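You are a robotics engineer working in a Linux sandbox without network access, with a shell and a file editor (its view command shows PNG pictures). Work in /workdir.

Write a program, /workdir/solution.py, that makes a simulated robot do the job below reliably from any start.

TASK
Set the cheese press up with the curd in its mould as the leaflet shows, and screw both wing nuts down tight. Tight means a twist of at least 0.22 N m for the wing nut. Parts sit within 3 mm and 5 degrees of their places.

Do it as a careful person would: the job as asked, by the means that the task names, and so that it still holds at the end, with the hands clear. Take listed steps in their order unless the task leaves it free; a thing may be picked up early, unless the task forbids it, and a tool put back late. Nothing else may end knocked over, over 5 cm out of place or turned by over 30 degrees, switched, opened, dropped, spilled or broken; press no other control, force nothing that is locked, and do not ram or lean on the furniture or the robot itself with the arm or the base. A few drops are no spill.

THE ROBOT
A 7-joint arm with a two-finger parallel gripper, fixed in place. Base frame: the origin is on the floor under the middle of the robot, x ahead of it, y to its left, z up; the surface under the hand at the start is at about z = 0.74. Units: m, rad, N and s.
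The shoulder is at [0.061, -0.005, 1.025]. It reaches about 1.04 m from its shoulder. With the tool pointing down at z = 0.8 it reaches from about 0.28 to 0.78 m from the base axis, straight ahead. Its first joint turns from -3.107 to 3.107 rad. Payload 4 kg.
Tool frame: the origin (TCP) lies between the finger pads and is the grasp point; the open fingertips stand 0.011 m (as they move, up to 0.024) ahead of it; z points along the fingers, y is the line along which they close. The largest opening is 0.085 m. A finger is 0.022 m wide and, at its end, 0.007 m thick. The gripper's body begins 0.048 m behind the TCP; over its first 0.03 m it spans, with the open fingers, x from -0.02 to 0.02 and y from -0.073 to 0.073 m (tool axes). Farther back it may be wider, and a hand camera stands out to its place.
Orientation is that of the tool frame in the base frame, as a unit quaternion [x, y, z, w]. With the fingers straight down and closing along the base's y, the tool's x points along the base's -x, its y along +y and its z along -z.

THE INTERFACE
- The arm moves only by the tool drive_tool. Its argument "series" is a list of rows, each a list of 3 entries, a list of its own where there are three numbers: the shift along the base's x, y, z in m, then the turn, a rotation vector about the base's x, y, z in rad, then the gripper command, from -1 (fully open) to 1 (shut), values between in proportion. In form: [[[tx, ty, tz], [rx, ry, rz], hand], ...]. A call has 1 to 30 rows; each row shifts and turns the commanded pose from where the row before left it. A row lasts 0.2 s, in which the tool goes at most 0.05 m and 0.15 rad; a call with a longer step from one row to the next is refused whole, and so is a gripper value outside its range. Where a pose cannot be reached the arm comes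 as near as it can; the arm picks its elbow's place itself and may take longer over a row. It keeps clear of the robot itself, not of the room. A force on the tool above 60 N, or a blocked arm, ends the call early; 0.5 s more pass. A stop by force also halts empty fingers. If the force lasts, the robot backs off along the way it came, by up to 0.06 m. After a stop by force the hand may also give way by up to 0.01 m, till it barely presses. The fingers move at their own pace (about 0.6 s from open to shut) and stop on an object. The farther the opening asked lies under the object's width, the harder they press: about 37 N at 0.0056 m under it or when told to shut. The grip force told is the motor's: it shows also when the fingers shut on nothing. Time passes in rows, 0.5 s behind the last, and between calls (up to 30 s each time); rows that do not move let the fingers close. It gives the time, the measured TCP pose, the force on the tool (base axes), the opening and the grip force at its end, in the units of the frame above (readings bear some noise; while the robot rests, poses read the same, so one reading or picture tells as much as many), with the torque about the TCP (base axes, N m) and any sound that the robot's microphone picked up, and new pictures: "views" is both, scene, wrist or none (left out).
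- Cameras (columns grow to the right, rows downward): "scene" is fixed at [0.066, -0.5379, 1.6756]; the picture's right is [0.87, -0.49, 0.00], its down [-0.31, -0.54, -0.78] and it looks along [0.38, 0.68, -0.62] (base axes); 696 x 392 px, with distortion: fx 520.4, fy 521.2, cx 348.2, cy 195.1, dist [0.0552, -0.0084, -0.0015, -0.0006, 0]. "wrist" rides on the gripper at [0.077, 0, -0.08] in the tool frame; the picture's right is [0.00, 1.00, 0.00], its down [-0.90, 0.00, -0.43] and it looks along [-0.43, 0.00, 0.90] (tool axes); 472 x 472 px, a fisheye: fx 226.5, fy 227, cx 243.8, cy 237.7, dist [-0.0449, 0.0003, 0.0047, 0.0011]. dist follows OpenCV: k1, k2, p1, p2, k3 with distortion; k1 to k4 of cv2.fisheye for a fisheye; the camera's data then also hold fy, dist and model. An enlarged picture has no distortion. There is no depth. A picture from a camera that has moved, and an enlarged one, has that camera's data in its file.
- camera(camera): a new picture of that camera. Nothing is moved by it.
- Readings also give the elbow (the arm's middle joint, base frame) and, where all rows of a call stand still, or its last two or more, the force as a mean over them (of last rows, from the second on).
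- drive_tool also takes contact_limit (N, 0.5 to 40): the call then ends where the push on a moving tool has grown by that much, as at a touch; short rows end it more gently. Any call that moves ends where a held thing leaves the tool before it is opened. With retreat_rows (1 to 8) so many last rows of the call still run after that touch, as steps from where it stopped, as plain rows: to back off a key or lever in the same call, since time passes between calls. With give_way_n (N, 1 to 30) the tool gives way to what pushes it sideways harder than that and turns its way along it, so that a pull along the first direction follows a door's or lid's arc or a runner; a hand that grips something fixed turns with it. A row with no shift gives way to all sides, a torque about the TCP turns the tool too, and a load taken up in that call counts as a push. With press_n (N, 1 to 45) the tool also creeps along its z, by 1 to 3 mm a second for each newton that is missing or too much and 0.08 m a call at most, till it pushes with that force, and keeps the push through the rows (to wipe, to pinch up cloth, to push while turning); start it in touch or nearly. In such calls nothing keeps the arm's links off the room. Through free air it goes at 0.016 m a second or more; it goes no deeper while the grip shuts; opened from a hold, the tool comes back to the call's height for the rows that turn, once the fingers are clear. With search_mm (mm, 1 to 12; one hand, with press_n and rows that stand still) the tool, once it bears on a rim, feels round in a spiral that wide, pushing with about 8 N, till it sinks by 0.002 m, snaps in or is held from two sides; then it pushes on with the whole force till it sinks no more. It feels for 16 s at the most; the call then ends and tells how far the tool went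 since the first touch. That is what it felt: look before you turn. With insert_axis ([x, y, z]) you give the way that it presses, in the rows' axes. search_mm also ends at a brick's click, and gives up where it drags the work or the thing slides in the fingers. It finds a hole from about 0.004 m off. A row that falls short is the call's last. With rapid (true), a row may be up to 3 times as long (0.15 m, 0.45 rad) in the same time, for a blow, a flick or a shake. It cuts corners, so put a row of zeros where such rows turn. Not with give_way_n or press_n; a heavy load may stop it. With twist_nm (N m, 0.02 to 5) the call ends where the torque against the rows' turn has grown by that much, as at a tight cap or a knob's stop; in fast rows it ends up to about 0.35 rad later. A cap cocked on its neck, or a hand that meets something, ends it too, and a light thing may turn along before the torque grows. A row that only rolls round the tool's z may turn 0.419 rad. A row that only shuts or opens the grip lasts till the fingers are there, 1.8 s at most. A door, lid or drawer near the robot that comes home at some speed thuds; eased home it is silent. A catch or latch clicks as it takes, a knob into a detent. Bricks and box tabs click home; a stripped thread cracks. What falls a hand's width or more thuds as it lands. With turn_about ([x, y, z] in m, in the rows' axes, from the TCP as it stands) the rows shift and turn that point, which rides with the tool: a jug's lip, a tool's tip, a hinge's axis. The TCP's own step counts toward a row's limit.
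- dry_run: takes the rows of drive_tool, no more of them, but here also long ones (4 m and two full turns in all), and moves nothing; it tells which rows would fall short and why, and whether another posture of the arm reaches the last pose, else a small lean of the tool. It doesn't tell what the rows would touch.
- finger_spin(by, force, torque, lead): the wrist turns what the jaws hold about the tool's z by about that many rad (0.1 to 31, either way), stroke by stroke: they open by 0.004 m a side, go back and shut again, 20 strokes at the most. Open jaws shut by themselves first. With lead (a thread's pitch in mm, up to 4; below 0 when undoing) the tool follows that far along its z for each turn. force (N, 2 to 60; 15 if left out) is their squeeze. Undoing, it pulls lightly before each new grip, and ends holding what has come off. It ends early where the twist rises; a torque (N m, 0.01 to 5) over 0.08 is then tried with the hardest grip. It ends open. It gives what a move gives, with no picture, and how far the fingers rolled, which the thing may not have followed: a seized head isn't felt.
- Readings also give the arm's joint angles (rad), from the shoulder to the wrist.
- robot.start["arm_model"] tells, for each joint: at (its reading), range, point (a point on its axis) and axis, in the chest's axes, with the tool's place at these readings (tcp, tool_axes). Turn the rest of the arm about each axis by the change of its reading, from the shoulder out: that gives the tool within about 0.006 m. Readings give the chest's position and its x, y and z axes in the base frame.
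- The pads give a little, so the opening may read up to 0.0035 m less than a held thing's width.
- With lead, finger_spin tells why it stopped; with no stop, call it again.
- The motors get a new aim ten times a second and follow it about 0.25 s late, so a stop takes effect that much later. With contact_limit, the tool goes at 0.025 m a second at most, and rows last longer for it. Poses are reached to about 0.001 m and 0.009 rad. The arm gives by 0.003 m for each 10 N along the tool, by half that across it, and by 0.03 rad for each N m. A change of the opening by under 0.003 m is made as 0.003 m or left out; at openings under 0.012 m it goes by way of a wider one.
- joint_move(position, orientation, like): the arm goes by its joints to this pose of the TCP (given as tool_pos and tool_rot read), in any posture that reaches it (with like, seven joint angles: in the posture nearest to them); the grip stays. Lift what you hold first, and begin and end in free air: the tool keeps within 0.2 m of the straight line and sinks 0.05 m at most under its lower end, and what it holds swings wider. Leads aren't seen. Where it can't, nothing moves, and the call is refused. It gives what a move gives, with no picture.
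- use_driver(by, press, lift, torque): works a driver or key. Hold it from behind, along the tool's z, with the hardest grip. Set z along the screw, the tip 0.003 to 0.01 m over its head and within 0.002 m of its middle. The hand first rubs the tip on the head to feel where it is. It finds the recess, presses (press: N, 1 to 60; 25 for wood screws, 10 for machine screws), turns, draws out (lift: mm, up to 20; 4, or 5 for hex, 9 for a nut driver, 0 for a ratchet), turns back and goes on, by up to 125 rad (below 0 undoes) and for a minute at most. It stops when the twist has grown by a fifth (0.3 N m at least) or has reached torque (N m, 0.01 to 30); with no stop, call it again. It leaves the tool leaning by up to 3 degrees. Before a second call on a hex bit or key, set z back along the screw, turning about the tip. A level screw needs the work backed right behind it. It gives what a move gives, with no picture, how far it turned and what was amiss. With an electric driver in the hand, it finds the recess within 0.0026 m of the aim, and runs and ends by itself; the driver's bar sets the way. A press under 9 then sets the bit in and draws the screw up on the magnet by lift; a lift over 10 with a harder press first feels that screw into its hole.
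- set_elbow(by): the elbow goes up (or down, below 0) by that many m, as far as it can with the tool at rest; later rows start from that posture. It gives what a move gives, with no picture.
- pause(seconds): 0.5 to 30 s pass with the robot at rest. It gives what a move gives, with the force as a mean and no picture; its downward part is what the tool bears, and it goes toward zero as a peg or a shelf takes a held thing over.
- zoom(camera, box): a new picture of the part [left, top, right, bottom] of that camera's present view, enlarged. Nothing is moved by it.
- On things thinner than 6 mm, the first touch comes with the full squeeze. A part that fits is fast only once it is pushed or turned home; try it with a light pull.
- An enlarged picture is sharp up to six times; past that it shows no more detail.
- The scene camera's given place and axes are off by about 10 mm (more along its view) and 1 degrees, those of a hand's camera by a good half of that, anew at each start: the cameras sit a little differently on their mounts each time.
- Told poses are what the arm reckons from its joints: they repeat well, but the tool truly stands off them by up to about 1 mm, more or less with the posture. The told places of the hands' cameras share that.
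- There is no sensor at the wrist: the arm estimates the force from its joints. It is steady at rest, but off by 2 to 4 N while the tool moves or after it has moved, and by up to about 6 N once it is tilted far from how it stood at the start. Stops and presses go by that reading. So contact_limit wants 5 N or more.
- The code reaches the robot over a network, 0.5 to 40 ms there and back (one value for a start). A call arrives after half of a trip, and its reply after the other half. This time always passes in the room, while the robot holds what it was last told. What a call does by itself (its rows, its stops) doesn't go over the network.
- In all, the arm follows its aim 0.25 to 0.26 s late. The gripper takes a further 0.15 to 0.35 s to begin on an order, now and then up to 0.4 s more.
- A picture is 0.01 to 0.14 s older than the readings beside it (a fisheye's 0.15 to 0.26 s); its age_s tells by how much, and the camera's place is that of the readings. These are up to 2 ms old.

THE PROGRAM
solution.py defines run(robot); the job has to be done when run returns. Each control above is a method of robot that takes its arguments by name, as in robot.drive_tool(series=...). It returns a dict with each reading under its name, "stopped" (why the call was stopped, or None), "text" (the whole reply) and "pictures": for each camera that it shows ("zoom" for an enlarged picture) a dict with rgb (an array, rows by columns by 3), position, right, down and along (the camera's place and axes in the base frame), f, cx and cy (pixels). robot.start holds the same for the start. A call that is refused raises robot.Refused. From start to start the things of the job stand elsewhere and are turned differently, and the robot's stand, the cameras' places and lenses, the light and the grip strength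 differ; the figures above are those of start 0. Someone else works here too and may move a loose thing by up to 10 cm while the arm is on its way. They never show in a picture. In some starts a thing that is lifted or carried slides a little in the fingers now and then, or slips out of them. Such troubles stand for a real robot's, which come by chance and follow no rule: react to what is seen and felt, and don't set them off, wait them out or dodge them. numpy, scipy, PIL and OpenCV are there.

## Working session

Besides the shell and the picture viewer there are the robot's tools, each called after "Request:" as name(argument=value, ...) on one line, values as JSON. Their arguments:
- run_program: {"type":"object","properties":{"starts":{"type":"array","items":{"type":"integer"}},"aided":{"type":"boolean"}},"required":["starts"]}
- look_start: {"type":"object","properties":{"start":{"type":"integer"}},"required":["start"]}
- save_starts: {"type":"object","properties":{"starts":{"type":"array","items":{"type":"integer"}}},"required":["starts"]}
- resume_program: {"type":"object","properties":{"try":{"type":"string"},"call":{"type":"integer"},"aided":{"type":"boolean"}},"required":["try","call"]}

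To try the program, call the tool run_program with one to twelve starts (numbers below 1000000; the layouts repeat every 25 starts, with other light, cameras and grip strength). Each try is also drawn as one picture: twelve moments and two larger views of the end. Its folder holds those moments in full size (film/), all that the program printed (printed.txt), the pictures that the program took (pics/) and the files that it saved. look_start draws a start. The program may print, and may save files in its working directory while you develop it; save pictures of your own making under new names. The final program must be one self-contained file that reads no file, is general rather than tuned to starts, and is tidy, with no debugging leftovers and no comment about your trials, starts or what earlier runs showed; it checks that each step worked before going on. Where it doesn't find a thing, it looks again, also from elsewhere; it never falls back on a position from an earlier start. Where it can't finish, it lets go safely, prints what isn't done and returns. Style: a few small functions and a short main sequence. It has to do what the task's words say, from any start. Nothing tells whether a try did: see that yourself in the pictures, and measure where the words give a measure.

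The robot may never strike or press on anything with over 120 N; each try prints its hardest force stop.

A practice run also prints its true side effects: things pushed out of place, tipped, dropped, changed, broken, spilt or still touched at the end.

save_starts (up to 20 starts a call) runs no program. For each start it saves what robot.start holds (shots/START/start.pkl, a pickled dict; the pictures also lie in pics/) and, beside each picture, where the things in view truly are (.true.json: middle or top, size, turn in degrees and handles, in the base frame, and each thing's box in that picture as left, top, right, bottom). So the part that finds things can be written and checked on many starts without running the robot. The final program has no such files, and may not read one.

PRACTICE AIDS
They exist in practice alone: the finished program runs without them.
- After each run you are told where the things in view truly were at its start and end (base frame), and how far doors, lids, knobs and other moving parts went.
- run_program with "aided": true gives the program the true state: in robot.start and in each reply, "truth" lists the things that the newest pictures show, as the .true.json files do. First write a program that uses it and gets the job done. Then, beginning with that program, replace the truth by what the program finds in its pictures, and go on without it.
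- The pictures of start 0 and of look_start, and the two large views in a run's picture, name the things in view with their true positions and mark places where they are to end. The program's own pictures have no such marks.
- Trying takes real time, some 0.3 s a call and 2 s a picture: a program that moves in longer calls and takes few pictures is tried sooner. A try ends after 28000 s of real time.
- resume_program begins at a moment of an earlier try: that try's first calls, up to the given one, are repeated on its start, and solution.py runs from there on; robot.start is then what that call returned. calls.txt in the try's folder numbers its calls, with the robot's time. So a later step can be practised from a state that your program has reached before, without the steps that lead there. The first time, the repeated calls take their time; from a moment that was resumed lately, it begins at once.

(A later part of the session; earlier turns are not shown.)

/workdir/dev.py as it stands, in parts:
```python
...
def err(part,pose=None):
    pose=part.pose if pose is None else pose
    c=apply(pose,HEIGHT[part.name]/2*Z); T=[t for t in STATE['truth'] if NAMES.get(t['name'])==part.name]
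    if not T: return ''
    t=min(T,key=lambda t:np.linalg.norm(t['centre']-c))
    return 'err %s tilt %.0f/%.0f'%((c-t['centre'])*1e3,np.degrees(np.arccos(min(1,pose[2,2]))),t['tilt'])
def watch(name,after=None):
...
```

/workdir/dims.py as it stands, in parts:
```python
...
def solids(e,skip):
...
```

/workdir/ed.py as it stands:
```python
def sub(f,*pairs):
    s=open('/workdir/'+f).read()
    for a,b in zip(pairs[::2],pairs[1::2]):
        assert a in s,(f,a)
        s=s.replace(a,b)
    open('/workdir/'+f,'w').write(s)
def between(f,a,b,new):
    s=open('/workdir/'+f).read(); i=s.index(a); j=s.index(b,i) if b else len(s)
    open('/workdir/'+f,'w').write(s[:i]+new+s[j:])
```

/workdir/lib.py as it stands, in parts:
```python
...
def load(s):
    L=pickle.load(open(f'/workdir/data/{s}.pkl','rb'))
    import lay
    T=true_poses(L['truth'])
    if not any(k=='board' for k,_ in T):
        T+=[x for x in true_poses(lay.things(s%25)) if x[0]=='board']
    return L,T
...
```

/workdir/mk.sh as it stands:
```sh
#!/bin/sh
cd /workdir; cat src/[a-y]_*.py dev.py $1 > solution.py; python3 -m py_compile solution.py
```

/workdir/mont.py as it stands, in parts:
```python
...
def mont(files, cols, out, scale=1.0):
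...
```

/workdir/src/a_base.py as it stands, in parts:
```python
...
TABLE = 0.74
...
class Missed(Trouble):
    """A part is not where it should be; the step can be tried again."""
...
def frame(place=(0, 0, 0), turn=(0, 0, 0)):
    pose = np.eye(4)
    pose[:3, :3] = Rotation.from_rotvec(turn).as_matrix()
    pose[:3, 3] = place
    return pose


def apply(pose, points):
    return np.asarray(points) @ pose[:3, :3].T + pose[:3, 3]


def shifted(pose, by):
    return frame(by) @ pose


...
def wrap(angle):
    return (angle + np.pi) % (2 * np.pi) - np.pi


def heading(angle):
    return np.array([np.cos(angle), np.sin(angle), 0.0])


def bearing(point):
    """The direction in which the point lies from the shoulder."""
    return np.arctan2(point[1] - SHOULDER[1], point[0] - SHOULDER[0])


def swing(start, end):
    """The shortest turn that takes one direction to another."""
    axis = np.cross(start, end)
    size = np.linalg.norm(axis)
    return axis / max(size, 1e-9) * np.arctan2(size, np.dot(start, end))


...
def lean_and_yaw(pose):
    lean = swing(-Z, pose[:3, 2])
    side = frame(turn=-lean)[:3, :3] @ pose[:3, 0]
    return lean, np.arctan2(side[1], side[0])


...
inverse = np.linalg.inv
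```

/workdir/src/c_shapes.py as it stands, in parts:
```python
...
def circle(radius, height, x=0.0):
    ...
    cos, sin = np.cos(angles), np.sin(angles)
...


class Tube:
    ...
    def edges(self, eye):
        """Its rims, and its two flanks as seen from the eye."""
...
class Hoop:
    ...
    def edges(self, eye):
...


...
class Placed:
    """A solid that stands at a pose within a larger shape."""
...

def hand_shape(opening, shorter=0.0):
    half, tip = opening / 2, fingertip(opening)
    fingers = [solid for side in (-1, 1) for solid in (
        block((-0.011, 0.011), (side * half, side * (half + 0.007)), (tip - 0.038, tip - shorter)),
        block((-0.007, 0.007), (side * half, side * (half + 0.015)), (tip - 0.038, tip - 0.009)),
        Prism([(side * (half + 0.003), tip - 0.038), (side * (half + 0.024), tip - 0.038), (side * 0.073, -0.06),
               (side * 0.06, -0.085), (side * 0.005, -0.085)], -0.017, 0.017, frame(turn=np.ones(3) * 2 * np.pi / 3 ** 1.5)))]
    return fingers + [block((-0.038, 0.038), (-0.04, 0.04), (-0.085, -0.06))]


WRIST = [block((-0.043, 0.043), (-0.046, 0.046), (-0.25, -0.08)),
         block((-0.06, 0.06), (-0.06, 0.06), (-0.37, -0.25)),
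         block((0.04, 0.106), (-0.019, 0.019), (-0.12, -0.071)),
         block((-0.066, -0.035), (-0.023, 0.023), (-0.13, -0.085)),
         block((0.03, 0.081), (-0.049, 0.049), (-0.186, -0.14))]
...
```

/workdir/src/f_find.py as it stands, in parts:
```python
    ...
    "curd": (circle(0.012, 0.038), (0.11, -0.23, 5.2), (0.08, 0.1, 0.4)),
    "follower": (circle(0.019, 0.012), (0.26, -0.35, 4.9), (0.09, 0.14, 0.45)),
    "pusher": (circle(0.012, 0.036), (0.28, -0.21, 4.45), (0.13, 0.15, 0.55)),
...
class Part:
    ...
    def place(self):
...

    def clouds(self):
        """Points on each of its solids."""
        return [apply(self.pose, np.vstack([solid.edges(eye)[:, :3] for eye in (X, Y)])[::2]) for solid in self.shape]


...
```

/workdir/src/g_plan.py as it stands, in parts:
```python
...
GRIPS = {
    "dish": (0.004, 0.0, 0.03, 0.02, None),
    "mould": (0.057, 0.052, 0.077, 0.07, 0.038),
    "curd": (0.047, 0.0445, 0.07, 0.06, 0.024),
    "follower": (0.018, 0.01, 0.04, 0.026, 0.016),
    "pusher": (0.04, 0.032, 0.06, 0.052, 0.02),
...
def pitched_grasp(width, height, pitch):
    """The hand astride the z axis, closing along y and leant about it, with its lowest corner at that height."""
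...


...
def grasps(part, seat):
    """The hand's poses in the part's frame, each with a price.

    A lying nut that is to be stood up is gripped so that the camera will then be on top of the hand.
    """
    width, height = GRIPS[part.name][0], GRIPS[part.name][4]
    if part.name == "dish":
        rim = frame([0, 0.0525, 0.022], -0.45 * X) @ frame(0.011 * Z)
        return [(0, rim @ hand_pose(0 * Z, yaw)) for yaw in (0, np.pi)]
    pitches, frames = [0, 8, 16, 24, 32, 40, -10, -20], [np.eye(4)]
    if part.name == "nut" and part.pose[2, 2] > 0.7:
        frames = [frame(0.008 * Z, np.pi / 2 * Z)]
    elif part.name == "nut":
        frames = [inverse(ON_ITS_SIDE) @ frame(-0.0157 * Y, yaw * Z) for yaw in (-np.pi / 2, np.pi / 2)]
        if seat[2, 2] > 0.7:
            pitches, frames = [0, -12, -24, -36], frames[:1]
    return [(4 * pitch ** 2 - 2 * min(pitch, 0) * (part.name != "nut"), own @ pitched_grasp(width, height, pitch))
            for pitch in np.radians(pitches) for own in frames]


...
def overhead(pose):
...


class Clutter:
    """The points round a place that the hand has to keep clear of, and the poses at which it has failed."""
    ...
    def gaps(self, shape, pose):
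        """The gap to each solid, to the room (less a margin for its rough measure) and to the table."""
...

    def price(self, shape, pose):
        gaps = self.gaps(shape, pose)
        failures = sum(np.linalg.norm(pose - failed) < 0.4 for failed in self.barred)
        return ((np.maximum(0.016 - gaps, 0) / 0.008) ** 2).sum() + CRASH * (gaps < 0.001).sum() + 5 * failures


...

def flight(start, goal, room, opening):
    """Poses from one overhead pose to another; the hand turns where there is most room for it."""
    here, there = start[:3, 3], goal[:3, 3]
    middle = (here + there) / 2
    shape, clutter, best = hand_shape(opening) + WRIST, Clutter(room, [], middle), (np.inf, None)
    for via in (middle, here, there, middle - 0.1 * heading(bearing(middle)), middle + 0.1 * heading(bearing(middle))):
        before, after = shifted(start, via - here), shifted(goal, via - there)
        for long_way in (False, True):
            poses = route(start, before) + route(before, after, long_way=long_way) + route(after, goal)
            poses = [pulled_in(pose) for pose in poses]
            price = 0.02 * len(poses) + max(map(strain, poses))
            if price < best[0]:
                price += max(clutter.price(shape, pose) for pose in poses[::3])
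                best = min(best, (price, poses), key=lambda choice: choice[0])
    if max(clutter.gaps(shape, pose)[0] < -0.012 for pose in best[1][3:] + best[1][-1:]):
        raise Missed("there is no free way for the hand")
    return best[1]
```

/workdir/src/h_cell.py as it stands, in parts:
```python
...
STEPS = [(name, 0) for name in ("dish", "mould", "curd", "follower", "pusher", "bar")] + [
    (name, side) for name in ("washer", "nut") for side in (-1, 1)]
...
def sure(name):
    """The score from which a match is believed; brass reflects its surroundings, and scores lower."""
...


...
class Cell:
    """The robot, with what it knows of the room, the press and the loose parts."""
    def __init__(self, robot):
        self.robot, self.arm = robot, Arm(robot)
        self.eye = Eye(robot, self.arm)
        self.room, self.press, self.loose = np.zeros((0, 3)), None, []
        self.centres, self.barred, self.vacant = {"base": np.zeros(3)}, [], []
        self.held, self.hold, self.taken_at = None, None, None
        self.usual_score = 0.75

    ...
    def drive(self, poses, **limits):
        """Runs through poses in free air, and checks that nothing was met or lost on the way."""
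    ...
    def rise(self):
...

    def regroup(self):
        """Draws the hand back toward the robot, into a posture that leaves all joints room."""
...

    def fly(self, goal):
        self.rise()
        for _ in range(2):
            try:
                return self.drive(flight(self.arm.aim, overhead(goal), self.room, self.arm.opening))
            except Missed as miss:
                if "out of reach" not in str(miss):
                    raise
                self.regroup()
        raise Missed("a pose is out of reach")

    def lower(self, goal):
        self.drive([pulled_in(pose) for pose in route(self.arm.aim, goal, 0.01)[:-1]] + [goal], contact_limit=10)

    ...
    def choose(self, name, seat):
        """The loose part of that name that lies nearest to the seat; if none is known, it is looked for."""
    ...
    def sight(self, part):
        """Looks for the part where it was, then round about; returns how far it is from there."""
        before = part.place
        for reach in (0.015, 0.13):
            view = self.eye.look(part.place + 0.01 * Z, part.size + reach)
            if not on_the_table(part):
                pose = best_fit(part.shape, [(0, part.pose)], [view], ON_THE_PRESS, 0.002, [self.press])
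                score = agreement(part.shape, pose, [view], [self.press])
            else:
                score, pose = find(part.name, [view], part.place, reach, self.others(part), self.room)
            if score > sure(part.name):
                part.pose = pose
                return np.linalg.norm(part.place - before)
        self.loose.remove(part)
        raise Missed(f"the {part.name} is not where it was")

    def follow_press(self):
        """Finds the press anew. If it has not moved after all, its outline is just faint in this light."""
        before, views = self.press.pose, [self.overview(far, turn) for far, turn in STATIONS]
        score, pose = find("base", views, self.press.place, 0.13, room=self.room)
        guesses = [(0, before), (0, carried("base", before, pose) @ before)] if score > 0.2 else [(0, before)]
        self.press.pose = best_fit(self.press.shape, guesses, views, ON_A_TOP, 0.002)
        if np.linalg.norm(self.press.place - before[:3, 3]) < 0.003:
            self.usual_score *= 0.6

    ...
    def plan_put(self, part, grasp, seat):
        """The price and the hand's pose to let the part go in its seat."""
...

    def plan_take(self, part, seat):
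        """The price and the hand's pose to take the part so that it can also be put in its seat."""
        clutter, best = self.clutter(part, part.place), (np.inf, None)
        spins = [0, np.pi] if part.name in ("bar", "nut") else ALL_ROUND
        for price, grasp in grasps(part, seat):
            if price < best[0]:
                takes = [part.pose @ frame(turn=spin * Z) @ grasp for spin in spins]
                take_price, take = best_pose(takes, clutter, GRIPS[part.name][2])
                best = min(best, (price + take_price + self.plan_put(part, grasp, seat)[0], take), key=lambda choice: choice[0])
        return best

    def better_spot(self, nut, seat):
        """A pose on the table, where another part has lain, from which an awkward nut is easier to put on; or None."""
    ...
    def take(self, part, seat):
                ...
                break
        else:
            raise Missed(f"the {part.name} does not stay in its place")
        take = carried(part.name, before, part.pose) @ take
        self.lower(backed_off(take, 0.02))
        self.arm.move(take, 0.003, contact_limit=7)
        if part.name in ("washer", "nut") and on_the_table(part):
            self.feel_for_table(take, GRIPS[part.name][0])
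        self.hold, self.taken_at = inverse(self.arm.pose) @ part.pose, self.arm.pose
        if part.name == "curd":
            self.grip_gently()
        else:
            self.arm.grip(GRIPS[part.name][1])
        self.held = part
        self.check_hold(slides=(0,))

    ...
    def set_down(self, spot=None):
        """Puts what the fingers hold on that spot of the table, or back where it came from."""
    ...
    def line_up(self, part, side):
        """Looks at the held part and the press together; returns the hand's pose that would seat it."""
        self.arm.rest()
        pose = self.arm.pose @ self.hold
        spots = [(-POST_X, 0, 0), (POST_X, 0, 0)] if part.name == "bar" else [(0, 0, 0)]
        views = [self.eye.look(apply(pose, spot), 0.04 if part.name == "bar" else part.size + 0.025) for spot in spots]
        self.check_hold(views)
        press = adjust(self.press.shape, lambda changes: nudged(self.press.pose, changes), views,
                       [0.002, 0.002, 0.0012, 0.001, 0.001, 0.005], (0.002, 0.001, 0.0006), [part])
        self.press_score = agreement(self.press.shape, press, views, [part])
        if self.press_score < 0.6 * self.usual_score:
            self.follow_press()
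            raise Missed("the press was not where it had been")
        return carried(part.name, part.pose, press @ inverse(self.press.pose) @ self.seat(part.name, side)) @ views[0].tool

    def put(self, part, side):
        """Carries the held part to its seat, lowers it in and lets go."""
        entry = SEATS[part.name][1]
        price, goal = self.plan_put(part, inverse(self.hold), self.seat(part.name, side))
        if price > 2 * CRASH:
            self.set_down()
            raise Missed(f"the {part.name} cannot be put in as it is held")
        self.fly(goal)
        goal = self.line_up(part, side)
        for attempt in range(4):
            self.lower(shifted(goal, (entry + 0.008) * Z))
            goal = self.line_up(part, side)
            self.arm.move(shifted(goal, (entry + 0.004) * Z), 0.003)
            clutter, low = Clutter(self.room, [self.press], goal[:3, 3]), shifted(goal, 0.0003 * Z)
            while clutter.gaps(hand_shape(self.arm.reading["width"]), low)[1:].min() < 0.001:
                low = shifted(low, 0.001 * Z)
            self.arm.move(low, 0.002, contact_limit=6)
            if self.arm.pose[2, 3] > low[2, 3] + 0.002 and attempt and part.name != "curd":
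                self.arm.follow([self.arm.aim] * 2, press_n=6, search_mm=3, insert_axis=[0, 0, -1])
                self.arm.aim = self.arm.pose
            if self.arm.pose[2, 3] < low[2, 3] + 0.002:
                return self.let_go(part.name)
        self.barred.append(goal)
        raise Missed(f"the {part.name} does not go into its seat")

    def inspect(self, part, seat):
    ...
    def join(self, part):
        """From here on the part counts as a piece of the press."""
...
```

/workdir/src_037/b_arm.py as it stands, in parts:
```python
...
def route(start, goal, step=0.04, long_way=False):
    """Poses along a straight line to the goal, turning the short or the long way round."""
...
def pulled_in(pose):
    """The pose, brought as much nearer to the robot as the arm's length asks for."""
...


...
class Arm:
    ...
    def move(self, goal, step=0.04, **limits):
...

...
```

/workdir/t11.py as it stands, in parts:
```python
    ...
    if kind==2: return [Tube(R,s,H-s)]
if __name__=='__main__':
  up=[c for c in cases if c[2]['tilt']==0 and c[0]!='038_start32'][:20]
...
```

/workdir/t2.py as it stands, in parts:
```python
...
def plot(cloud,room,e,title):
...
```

View /workdir/pics/m.png

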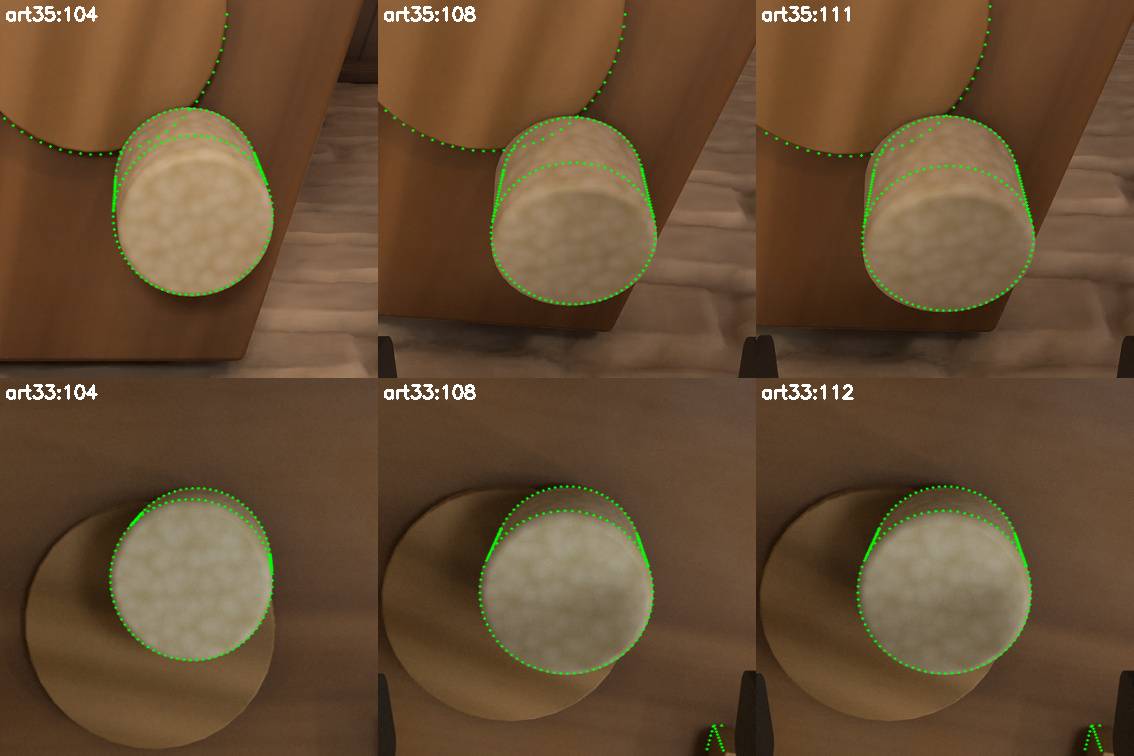

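```bash
cd /workdir; rm -rf src_038; cp -r src src_038; python3 - <<'E'
from ed import *
sub('src/c_shapes.py','''def hand_shape(''','''def points_on(solid):
    return np.vstack([solid.edges(eye)[:, :3] for eye in (X, Y)])[::2]


def hand_shape(''')
sub('src/f_find.py','''        """Points on each of its solids."""
        return [apply(self.pose, np.vstack([solid.edges(eye)[:, :3] for eye in (X, Y)])[::2]) for solid in self.shape]''',
'''        return [apply(self.pose, points_on(solid)) for solid in self.shape]''')
between('src/g_plan.py','def flight(',None,'''def skimming(poses, points, press, floor):
    """The poses, set as low as these points of the hand allow: over the floor, and over the press where they pass it."""
    heights = []
    for pose in poses:
        x, y, z = apply(inverse(press) @ pose, points).T
        heights.append(pose[2, 3] + (np.where((abs(x) < 0.115) & (abs(y) < 0.08), 0.18, floor) - z).max())
    return [shifted(pose, (height - pose[2, 3]) * Z) for pose, height in zip(poses, ndimage.maximum_filter1d(heights, 3))]


def flight(start, goal, shape, room, detours, settle=list):
    """Poses from start to goal, at the heights that settle gives them; the hand turns where there is most room."""
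    here, there = start[:3, 3], goal[:3, 3]
    clutter, best = Clutter(room, [], (here + there) / 2), (np.inf, None)
    for via in [(here + there) / 2, here, there] + detours:
        before, after = shifted(start, via - here), shifted(goal, via - there)
        for long_way in (False, True):
            poses = [start] + route(start, before) + route(before, after, long_way=long_way) + route(after, goal)
            poses = [pulled_in(pose) for pose in settle(poses)]
            price = 0.1 * sum(pose[2, 3] - TABLE for pose in poses) + max(map(strain, poses))
            if price < best[0]:
                price += max(clutter.price(shape, pose) for pose in poses[::3])
                best = min(best, (price, poses), key=lambda choice: choice[0])
    if max(clutter.gaps(shape, pose)[0] < -0.012 for pose in best[1][4:] + best[1][-1:]):
        raise Missed("there is no free way for the hand")
    return best[1]
''')
sub('src/g_plan.py','''    return [(4 * pitch ** 2 - 2 * min(pitch, 0) * (part.name != "nut"), own @ pitched_grasp(width, height, pitch))
            for pitch in np.radians(pitches) for own in frames]
''','''    upright = [(4 * pitch ** 2 - 2 * min(pitch, 0) * (part.name != "nut"), own @ pitched_grasp(width, height, pitch))
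               for pitch in np.radians(pitches) for own in frames]
    rolls = (-0.17, 0.17, -0.3, 0.3) if part.name == "bar" else ()
    return upright + [(price + 3 + 50 * roll ** 2, frame(0.015 * abs(roll) * Z, roll * X) @ grasp)
                      for roll in rolls for price, grasp in upright[:3]]


def squared(name, hold):
    """How a part sits in the hand once the pads have pressed its sides flat against them."""
    axis = hold[:3, 2]
    return hold if name == "dish" else frame(0.015 * Z, swing(axis, axis * [1, 0, 1])) @ frame(-0.015 * Z) @ hold
''','5 * failures','15 * failures')
between('src/h_cell.py','    def fly(self, goal):','    def lower(','''    def high_way(self, goal):
        self.rise()
        start, goal = self.arm.aim, overhead(goal)
        middle = (start + goal)[:3, 3] / 2
        detours = [middle + by * heading(bearing(middle)) for by in (-0.1, 0.1)]
        return flight(start, goal, hand_shape(self.arm.opening) + WRIST, self.room, detours)

    def low_way(self, goal):
        """A slow way that keeps the held part over the table and just above the other parts."""
        shape = hand_shape(self.arm.opening) + WRIST + [Placed(solid, self.hold) for solid in self.held.shape]
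        points = np.vstack([points_on(solid) for solid in shape])
        tops = [np.vstack(part.clouds())[:, 2].max() - TABLE for part in self.loose if part is not self.held]
        poses = flight(self.arm.aim, goal, shape, self.room, self.vacant,
                       lambda poses: skimming(poses, points, self.press.pose, max(tops + [0.03]) + 0.012))
        return [pulled_in(pose) for leg in zip([self.arm.aim] + poses, poses) for pose in route(*leg, 0.012)]

    def fly(self, goal):
        """Brings the hand over the goal."""
        for way in (self.low_way if self.held else self.high_way, self.high_way):
            try:
                return self.drive(way(goal))
            except Missed as miss:
                if "out of reach" not in str(miss):
                    raise
                self.rise()
                self.regroup()
        raise Missed("a pose is out of reach")

''')
sub('src/h_cell.py','''                best = min(best, (price + take_price + self.plan_put(part, grasp, seat)[0], take), key=lambda choice: choice[0])''',
'''                put_price = self.plan_put(part, inverse(squared(part.name, inverse(grasp))), seat)[0]
                best = min(best, (price + take_price + put_price, take), key=lambda choice: choice[0])''',
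'''self.hold, self.taken_at = inverse(self.arm.pose) @ part.pose, self.arm.pose''','''self.hold, self.taken_at = squared(part.name, inverse(self.arm.pose) @ part.pose), self.arm.pose''',
'''            self.arm.move(low, 0.002, contact_limit=6)
            if self.arm.pose[2, 3] > low[2, 3] + 0.002 and attempt and part.name != "curd":
''','''            if self.arm.move(low, 0.002, contact_limit=6) and part.name == "curd":
                continue
            if self.arm.pose[2, 3] > low[2, 3] + 0.002 and attempt:
''','''        self.barred.append(goal)
        raise Missed(f"the {part.name} does not go into its seat")''','''        self.barred.append(goal)
        self.set_down()
        raise Missed(f"the {part.name} does not go into its seat")''',
'''        if self.press_score < 0.6 * self.usual_score:
            self.follow_press()''','''        if self.press_score < self.least_score:
            self.set_down()
            self.follow_press()''','self.usual_score = 0.75','self.least_score = 0.3','self.usual_score *= 0.6','self.least_score *= 0.6',
'''            if score > sure(part.name):
                part.pose = pose''','''            if score > sure(part.name) * (0.8 if reach < 0.1 else 1):
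                part.pose = pose''')
E
cat > t5.py <<'E'
"""offline plan check on logged surveys"""
from lib import *
class R: start=dict(tool_pos=[.4,0,1],tool_rot=[0,1,0,0],pictures=dict(wrist=None))
def deg(T): return '%.0f/%.0f'%(np.degrees(np.arccos(-T[2,2])),np.degrees(wrap(lean_and_yaw(T)[1]-bearing(T[:3,3]))))
def cell_of(f):
    g=f.replace('log.pkl','cell.pkl')
    if not os.path.exists(g):
        D=pickle.load(open(f,'rb')); e=[e for e in D['log'] if e['stack'][0]!='survey'][0]
        pickle.dump((D['room'],e['press'][0],e['loose']),open(g,'wb'))
    room,P,loose=pickle.load(open(g,'rb'))
    c=Cell(R); c.press=Part('base',P); c.loose=[Part(k,P) for k,P in loose]; c.room=room
    c.vacant=[np.r_[p.place[:2],TABLE] for p in c.loose if p.name in ("pusher", "follower", "bar", "mould", "dish")]
    return c
def way(c,p,take,seat):
    c.held,c.hold,c.arm.aim,c.arm.opening=p,squared(p.name,inverse(take)@p.pose),take,GRIPS[p.name][1]
    put=c.plan_put(p,inverse(c.hold),seat)[1]; t=time.time()
    try: W=c.low_way(put)
    except Missed as m: return str(m)
    finally: c.held=None
    cl=Clutter(c.room,[],put[:3,3]); sh=hand_shape(c.arm.opening)+WRIST
    return '[%d rows, st %.1f room %.0f first z %.0f]'%(len(W),max(map(strain,W)),1e3*min(cl.gaps(sh,w)[0] for w in W),1e3*np.percentile([w[2,3]-TABLE for w in W],30))
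def go(f):
    c=cell_of(f); out=[]
    for name,side in STEPS:
        seat=c.seat(name,side); p=c.choose(name,seat); price,take=c.plan_take(p,seat); txt='%s %.1f'%(name[:2],price)
        if name=='nut':
            spot=c.better_spot(p,seat)
            if spot is not None:
                pr,tk=c.plan_take(p,spot); txt+=' relay(%.1f %s)'%(pr,way(c,p,tk,spot)); p.pose=spot; price,take=c.plan_take(p,seat); txt+=' %.1f'%price
        if name in('nut','bar'): txt+=' %s'%(deg(take))
        txt+=way(c,p,take,seat)
        out.append(txt); p.pose=seat; c.join(p)
    return '%s | '%f[5:16]+' '.join(out)
if __name__=='__main__':
    from multiprocessing import Pool
    F=sorted(glob.glob('runs/038*/log.pkl'))+[f'runs/037_start{s}/log.pkl' for s in(51,52,78,55)]
    with Pool(2) as P:
        for r in P.imap(go,F): print(r.replace(' rows,','r').replace('first z ','z'),flush=True)
E
export OMP_NUM_THREADS=1 OPENBLAS_NUM_THREADS=1; time python3 t5.py
```

```text
038_start29 | di 4.9[51r st 0.4 room 28 z127] mo 0.1[44r st 2.2 room 52 z163] cu 7.5[97r st 0.0 room 10 z139] fo 5.9[57r st 0.0 room 22 z91] pu 2.5[92r st 0.0 room 14 z102] ba 2.1 0/62[32r st 0.0 room 125 z138] wa 2.7[39r st 0.0 room 76 z74] wa 2.7[40r st 0.0 room 122 z75] nu 1.0 12/-130[74r st 0.6 room 66 z206] nu 13.9 relay(0.1 [45r st 0.0 room 171 z67]) 1.9 36/-124[55r st 0.0 room 68 z203]
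038_start31 | di 5.8[43r st 0.0 room 45 z188] mo 0.4[79r st 0.0 room 41 z150] cu 5.0[56r st 0.0 room 15 z95] fo 5.9[43r st 0.0 room 27 z94] pu 1.0[38r st 0.0 room 106 z105] ba 2.1 0/42[33r st 0.0 room 111 z140] wa 2.7[55r st 0.0 room 73 z70] wa 37.8[64r st 0.1 room -10 z69] nu 2.3 0/-138[79r st 0.8 room 55 z198] nu 6.5 relay(0.1 [47r st 0.0 room 139 z67]) 1.4 24/-105[50r st 0.1 room 16 z197]
038_start32 | di 3.1[46r st 0.8 room 25 z116] mo 3.6[63r st 0.0 room 2 z118] cu 5.0[53r st 0.0 room 24 z98] fo 5.9[45r st 0.0 room 35 z92] pu 1.0[51r st 0.0 room 17 z85] ba 2.1 0/78[66r st 0.0 room 107 z69] wa 2.9[32r st 0.0 room 105 z113] wa 2.6[47r st 0.0 room 104 z158] nu 1.0 12/89[39r st 0.6 room 62 z173] nu 7.4 relay(0.0 [48r st 0.0 room 60 z75]) 1.8 36/-129[68r st 0.0 room 48 z205]
038_start33 | di 3.3[52r st 0.7 room 39 z163] mo 0.4[42r st 1.9 room 93 z117] cu 5.1[41r st 0.2 room 43 z95] fo 5.9[44r st 2.2 room 38 z124] pu 1.5[40r st 0.3 room 101 z100] ba 2.5 8/40[35r st 1.4 room 114 z92] wa 2.8[30r st 0.0 room 108 z142] wa 4.0[58r st 0.0 room 4 z70] nu 0.4 0/-34[55r st 0.1 room 64 z199] nu 0.3 12/-111[65r st 2.2 room 13 z171]
038_start34 | di 5.5[36r st 0.1 room 12 z167] mo 0.1[36r st 0.0 room 89 z163] cu 5.0[42r st 0.0 room 59 z146] fo 6.4[45r st 0.4 room 16 z202] pu 1.0[33r st 0.0 room 118 z161] ba 9.3 17/-43[67r st 0.0 room 8 z154] wa 2.7[32r st 0.0 room 131 z127] wa 3.6[27r st 0.0 room 96 z89] nu 1.7 36/144[59r st 0.0 room 42 z191] nu 0.9 24/-20[90r st 0.6 room 103 z158]
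038_start35 | di 6.3[44r st 0.7 room 43 z178] mo 0.1[81r st 0.0 room 26 z126] cu 5.4[51r st 0.0 room 19 z95] fo 5.9[64r st 0.0 room 28 z97] pu 1.2[62r st 0.0 room 16 z85] ba 2.1 0/52[66r st 0.0 room 124 z141] wa 2.7[51r st 0.0 room 48 z70] wa 2.8[62r st 0.0 room 98 z118] nu 1.9 24/-39[52r st 0.6 room 58 z201] nu 1.0 24/-10[66r st 1.4 room 43 z205]
038_start36 | di 3.0[42r st 0.0 room 32 z169] mo 0.4[70r st 0.0 room 21 z119] cu 5.0[43r st 0.0 room 100 z111] fo 5.9[43r st 0.0 room 41 z95] pu 1.0[44r st 0.0 room 68 z85] ba 2.1 0/43[83r st 0.0 room 61 z72] wa 2.7[45r st 0.0 room 60 z168] wa 2.6[56r st 0.0 room 105 z72] nu 4.2 24/165[71r st 2.5 room 10 z158] nu 4.0 12/124[54r st 2.2 room 70 z131]
038_start37 | di 3.1[48r st 0.0 room 59 z194] mo 1.5[49r st 2.0 room 12 z214] cu 6.9[128r st 0.0 room 19 z103] fo 5.9[34r st 0.0 room 45 z146] pu 1.2[46r st 0.1 room 109 z85] ba 4.5 8/40[47r st 0.0 room 113 z202] wa 2.8[34r st 0.0 room 14 z116] wa 2.6[62r st 0.0 room 46 z70] nu 0.9 24/-90[77r st 2.3 room -0 z69] nu 0.9 12/115[53r st 0.1 room 55 z103]
038_start50 | di 4.5[52r st 0.2 room 56 z203] mo 0.1[63r st 0.2 room 48 z108] cu 5.8[40r st 0.6 room 23 z131] fo 5.9[46r st 0.0 room 35 z90] pu 2.5[52r st 0.0 room 8 z86] ba 2.1 0/5[33r st 0.0 room 101 z97] wa 2.8[78r st 0.0 room 30 z70] wa 2.9[56r st 0.3 room 83 z69] nu 123.0 relay(1.0 [98r st 0.1 room 26 z68]) 1.2 12/-105[49r st 0.3 room 10 z179] nu 37.6 relay(36.8 [86r st 0.0 room 6 z84]) 0.9 24/132[53r st 0.3 room 34 z179]
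037_start51 | di 4.4[56r st 2.2 room 63 z132] mo 0.4[59r st 0.0 room 113 z116] cu 8.0[55r st 0.1 room 48 z191] fo 5.9[49r st 0.0 room 41 z91] pu 1.1[54r st 2.2 room 36 z85] ba 2.3 8/19[32r st 0.0 room 98 z126] wa 2.8[65r st 0.0 room 42 z70] wa 2.9[83r st 0.0 room 42 z70] nu 0.4 12/46[48r st 0.0 room 79 z161] nu 0.3 0/107[110r st 1.2 room 90 z76]
037_start52 | di 2.1[45r st 0.0 room 27 z166] mo 5.8[61r st 0.0 room 91 z123] cu 5.0[46r st 0.0 room 106 z101] fo 5.9[37r st 0.0 room 103 z130] pu 1.0[33r st 0.0 room 97 z147] ba 2.1 0/27[47r st 0.0 room 90 z78] wa 2.8[63r st 0.0 room 126 z70] wa 2.8[35r st 0.0 room 44 z112] nu 8.4 relay(0.6 [66r st 0.0 room 32 z98]) 1.2 12/-136[49r st 1.0 room 88 z163] nu 3.5 24/133[52r st 0.0 room 13 z167]
037_start78 | di 2.0[50r st 0.0 room 19 z162] mo 1.9[90r st 0.0 room 12 z123] cu 5.0[54r st 0.0 room 132 z96] fo 5.9[42r st 0.0 room 39 z135] pu 1.0[43r st 0.0 room 86 z127] ba 2.3 0/51[58r st 0.1 room 101 z207] wa 6.5[38r st 0.0 room 11 z154] wa 2.7[42r st 0.0 room 107 z134] nu 5.0 relay(0.1 [52r st 0.0 room 59 z109]) 1.8 24/-101[150r st 0.5 room 32 z136] nu 1.3 24/132[57r st 0.2 room 55 z187]
037_start55 | di 4.0[43r st 0.0 room 72 z192] mo 1.3[58r st 2.3 room 73 z109] cu 5.0[45r st 0.0 room 124 z100] fo 5.9[37r st 0.0 room 25 z124] pu 1.0[44r st 0.0 room 110 z109] ba 2.1 0/-26[73r st 0.0 room 98 z80] wa 2.8[25r st 0.0 room 30 z103] wa 2.8[36r st 0.0 room 113 z102] nu 1.9 24/-32[71r st 1.6 room 52 z101] nu 0.2 12/57[103r st 3.2 room 74 z86]
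real	3m39.064s
user	6m27.103s
sys	0m1.295s
```

```bash
cd /workdir; grep -n 'plan washer\|plan nut\|RELAY' runs/038_start31/log.txt runs/038_start50/log.txt | cut -c1-120; cat > t19.py <<'E'
from t5 import *
import matplotlib; matplotlib.use('Agg'); import matplotlib.pyplot as plt
fig,ax=plt.subplots(1,2,figsize=(14,7))
for a,s in zip(ax,(31,50)):
    c=cell_of(f'runs/038_start{s}/log.pkl')
    a.scatter(c.room[:,0],c.room[:,1],c=c.room[:,2],s=3)
    for p in c.loose+[c.press]:
        P=np.vstack(p.clouds()); a.plot(P[:,0],P[:,1],'.',ms=1); a.text(*p.place[:2],p.name)
    a.set_aspect('equal'); a.set_xlim(0,1); a.set_ylim(-.1,.9)
plt.savefig('pics/m.png')
E
python3 t19.py 2>&1 | tail -3
```

```text
runs/038_start31/log.txt:83:245   plan washer price 2.77 take 8/73
runs/038_start31/log.txt:85:248   plan washer price 2.77 take 8/73
runs/038_start31/log.txt:98:278   plan washer price 37.79 take 40/50
runs/038_start31/log.txt:100:281   plan washer price 37.90 take 40/44
runs/038_start31/log.txt:119:318   plan nut price 2.30 take 0/-138
runs/038_start31/log.txt:121:322   plan nut price 2.35 take 0/-138
runs/038_start31/log.txt:143:421   RELAY [41.3 38.5 74.9]
runs/038_start31/log.txt:144:422   plan nut price 0.12 take 10/-35
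runs/038_start31/log.txt:146:425   plan nut price 0.12 take 10/-36
runs/038_start31/log.txt:155:441   plan nut price 1.48 take 24/130
runs/038_start50/log.txt:83:245   plan washer price 2.69 take 8/48
runs/038_start50/log.txt:85:248   plan washer price 2.69 take 8/48
runs/038_start50/log.txt:98:278   plan washer price 3.01 take 8/73
runs/038_start50/log.txt:100:281   plan washer price 3.01 take 8/73
runs/038_start50/log.txt:113:310   RELAY [44.5 35.8 74.9]
runs/038_start50/log.txt:114:311   plan nut price 0.49 take 20/-108
runs/038_start50/log.txt:116:314   plan nut price 0.49 take 20/-109
runs/038_start50/log.txt:123:333   plan nut price 0.97 take 24/-131
runs/038_start50/log.txt:125:338   plan nut price 0.99 take 24/-132
runs/038_start50/log.txt:145:431   RELAY [53.1 49.9 74.9]
runs/038_start50/log.txt:146:432   plan nut price 36.75 take 8/71
runs/038_start50/log.txt:148:435   plan nut price 36.87 take 8/71
runs/038_start50/log.txt:154:453   plan nut price 1.76 take 24/132
runs/038_start50/log.txt:156:458   plan nut price 1.76 take 24/132
    import matplotlib; matplotlib.use('Agg'); import matplotlib.pyplot as plt
    ^^^^^^^^^^^^^^^^^
ModuleNotFoundError: No module named 'matplotlib'
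```

```bash
cd /workdir; cat > t19.py <<'E'
from t5 import *
ims=[]
for f in sys.argv[1:]:
    c=cell_of(f'runs/{f}/log.pkl'); im=np.full((560,560,3),255,np.uint8)
    px=lambda p:(int((.85-p[1])*600),int((1.05-p[0])*600))
    for p in c.room:
        if p[2]<1.0: cv2.circle(im,px(p),1,(int((p[2]-.74)*900),0,255-int((p[2]-.74)*900)),-1)
    for p in c.loose+[c.press]:
        for q in np.vstack(p.clouds()): cv2.circle(im,px(q),0,(0,120,0),-1)
        cv2.putText(im,p.name,px(p.place),0,.4,(0,0,0),1)
    cv2.putText(im,f,(5,20),0,.6,(0,0,0),1); ims.append(im)
mont(ims,min(3,len(ims)),'pics/m.png')
E
python3 t19.py 038_start31 038_start50
```

```text
(no output)
```

View /workdir/pics/m.png

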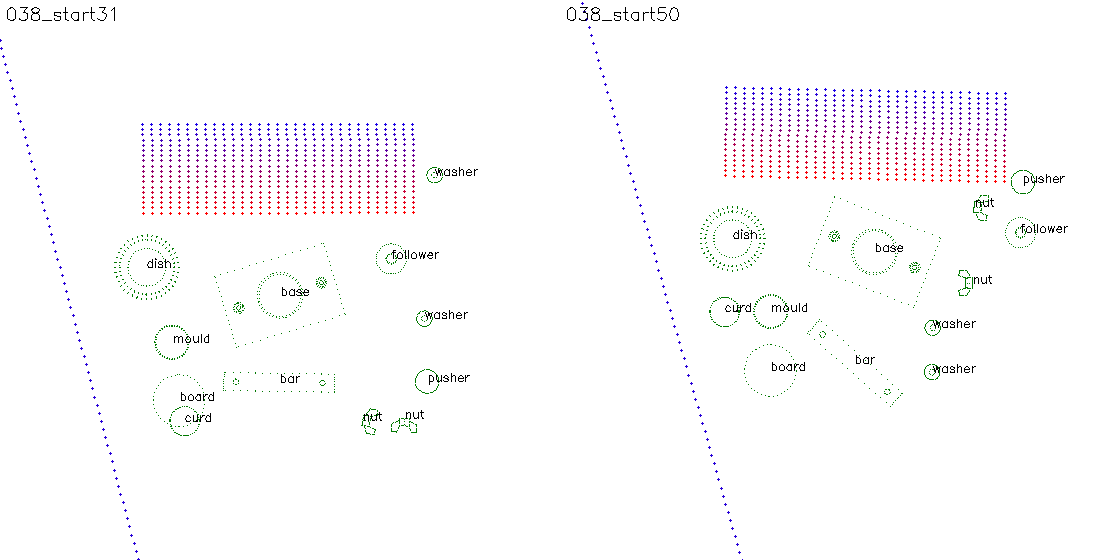

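```bash
cd /workdir; ./mk.sh
```

```text
(no output)
```

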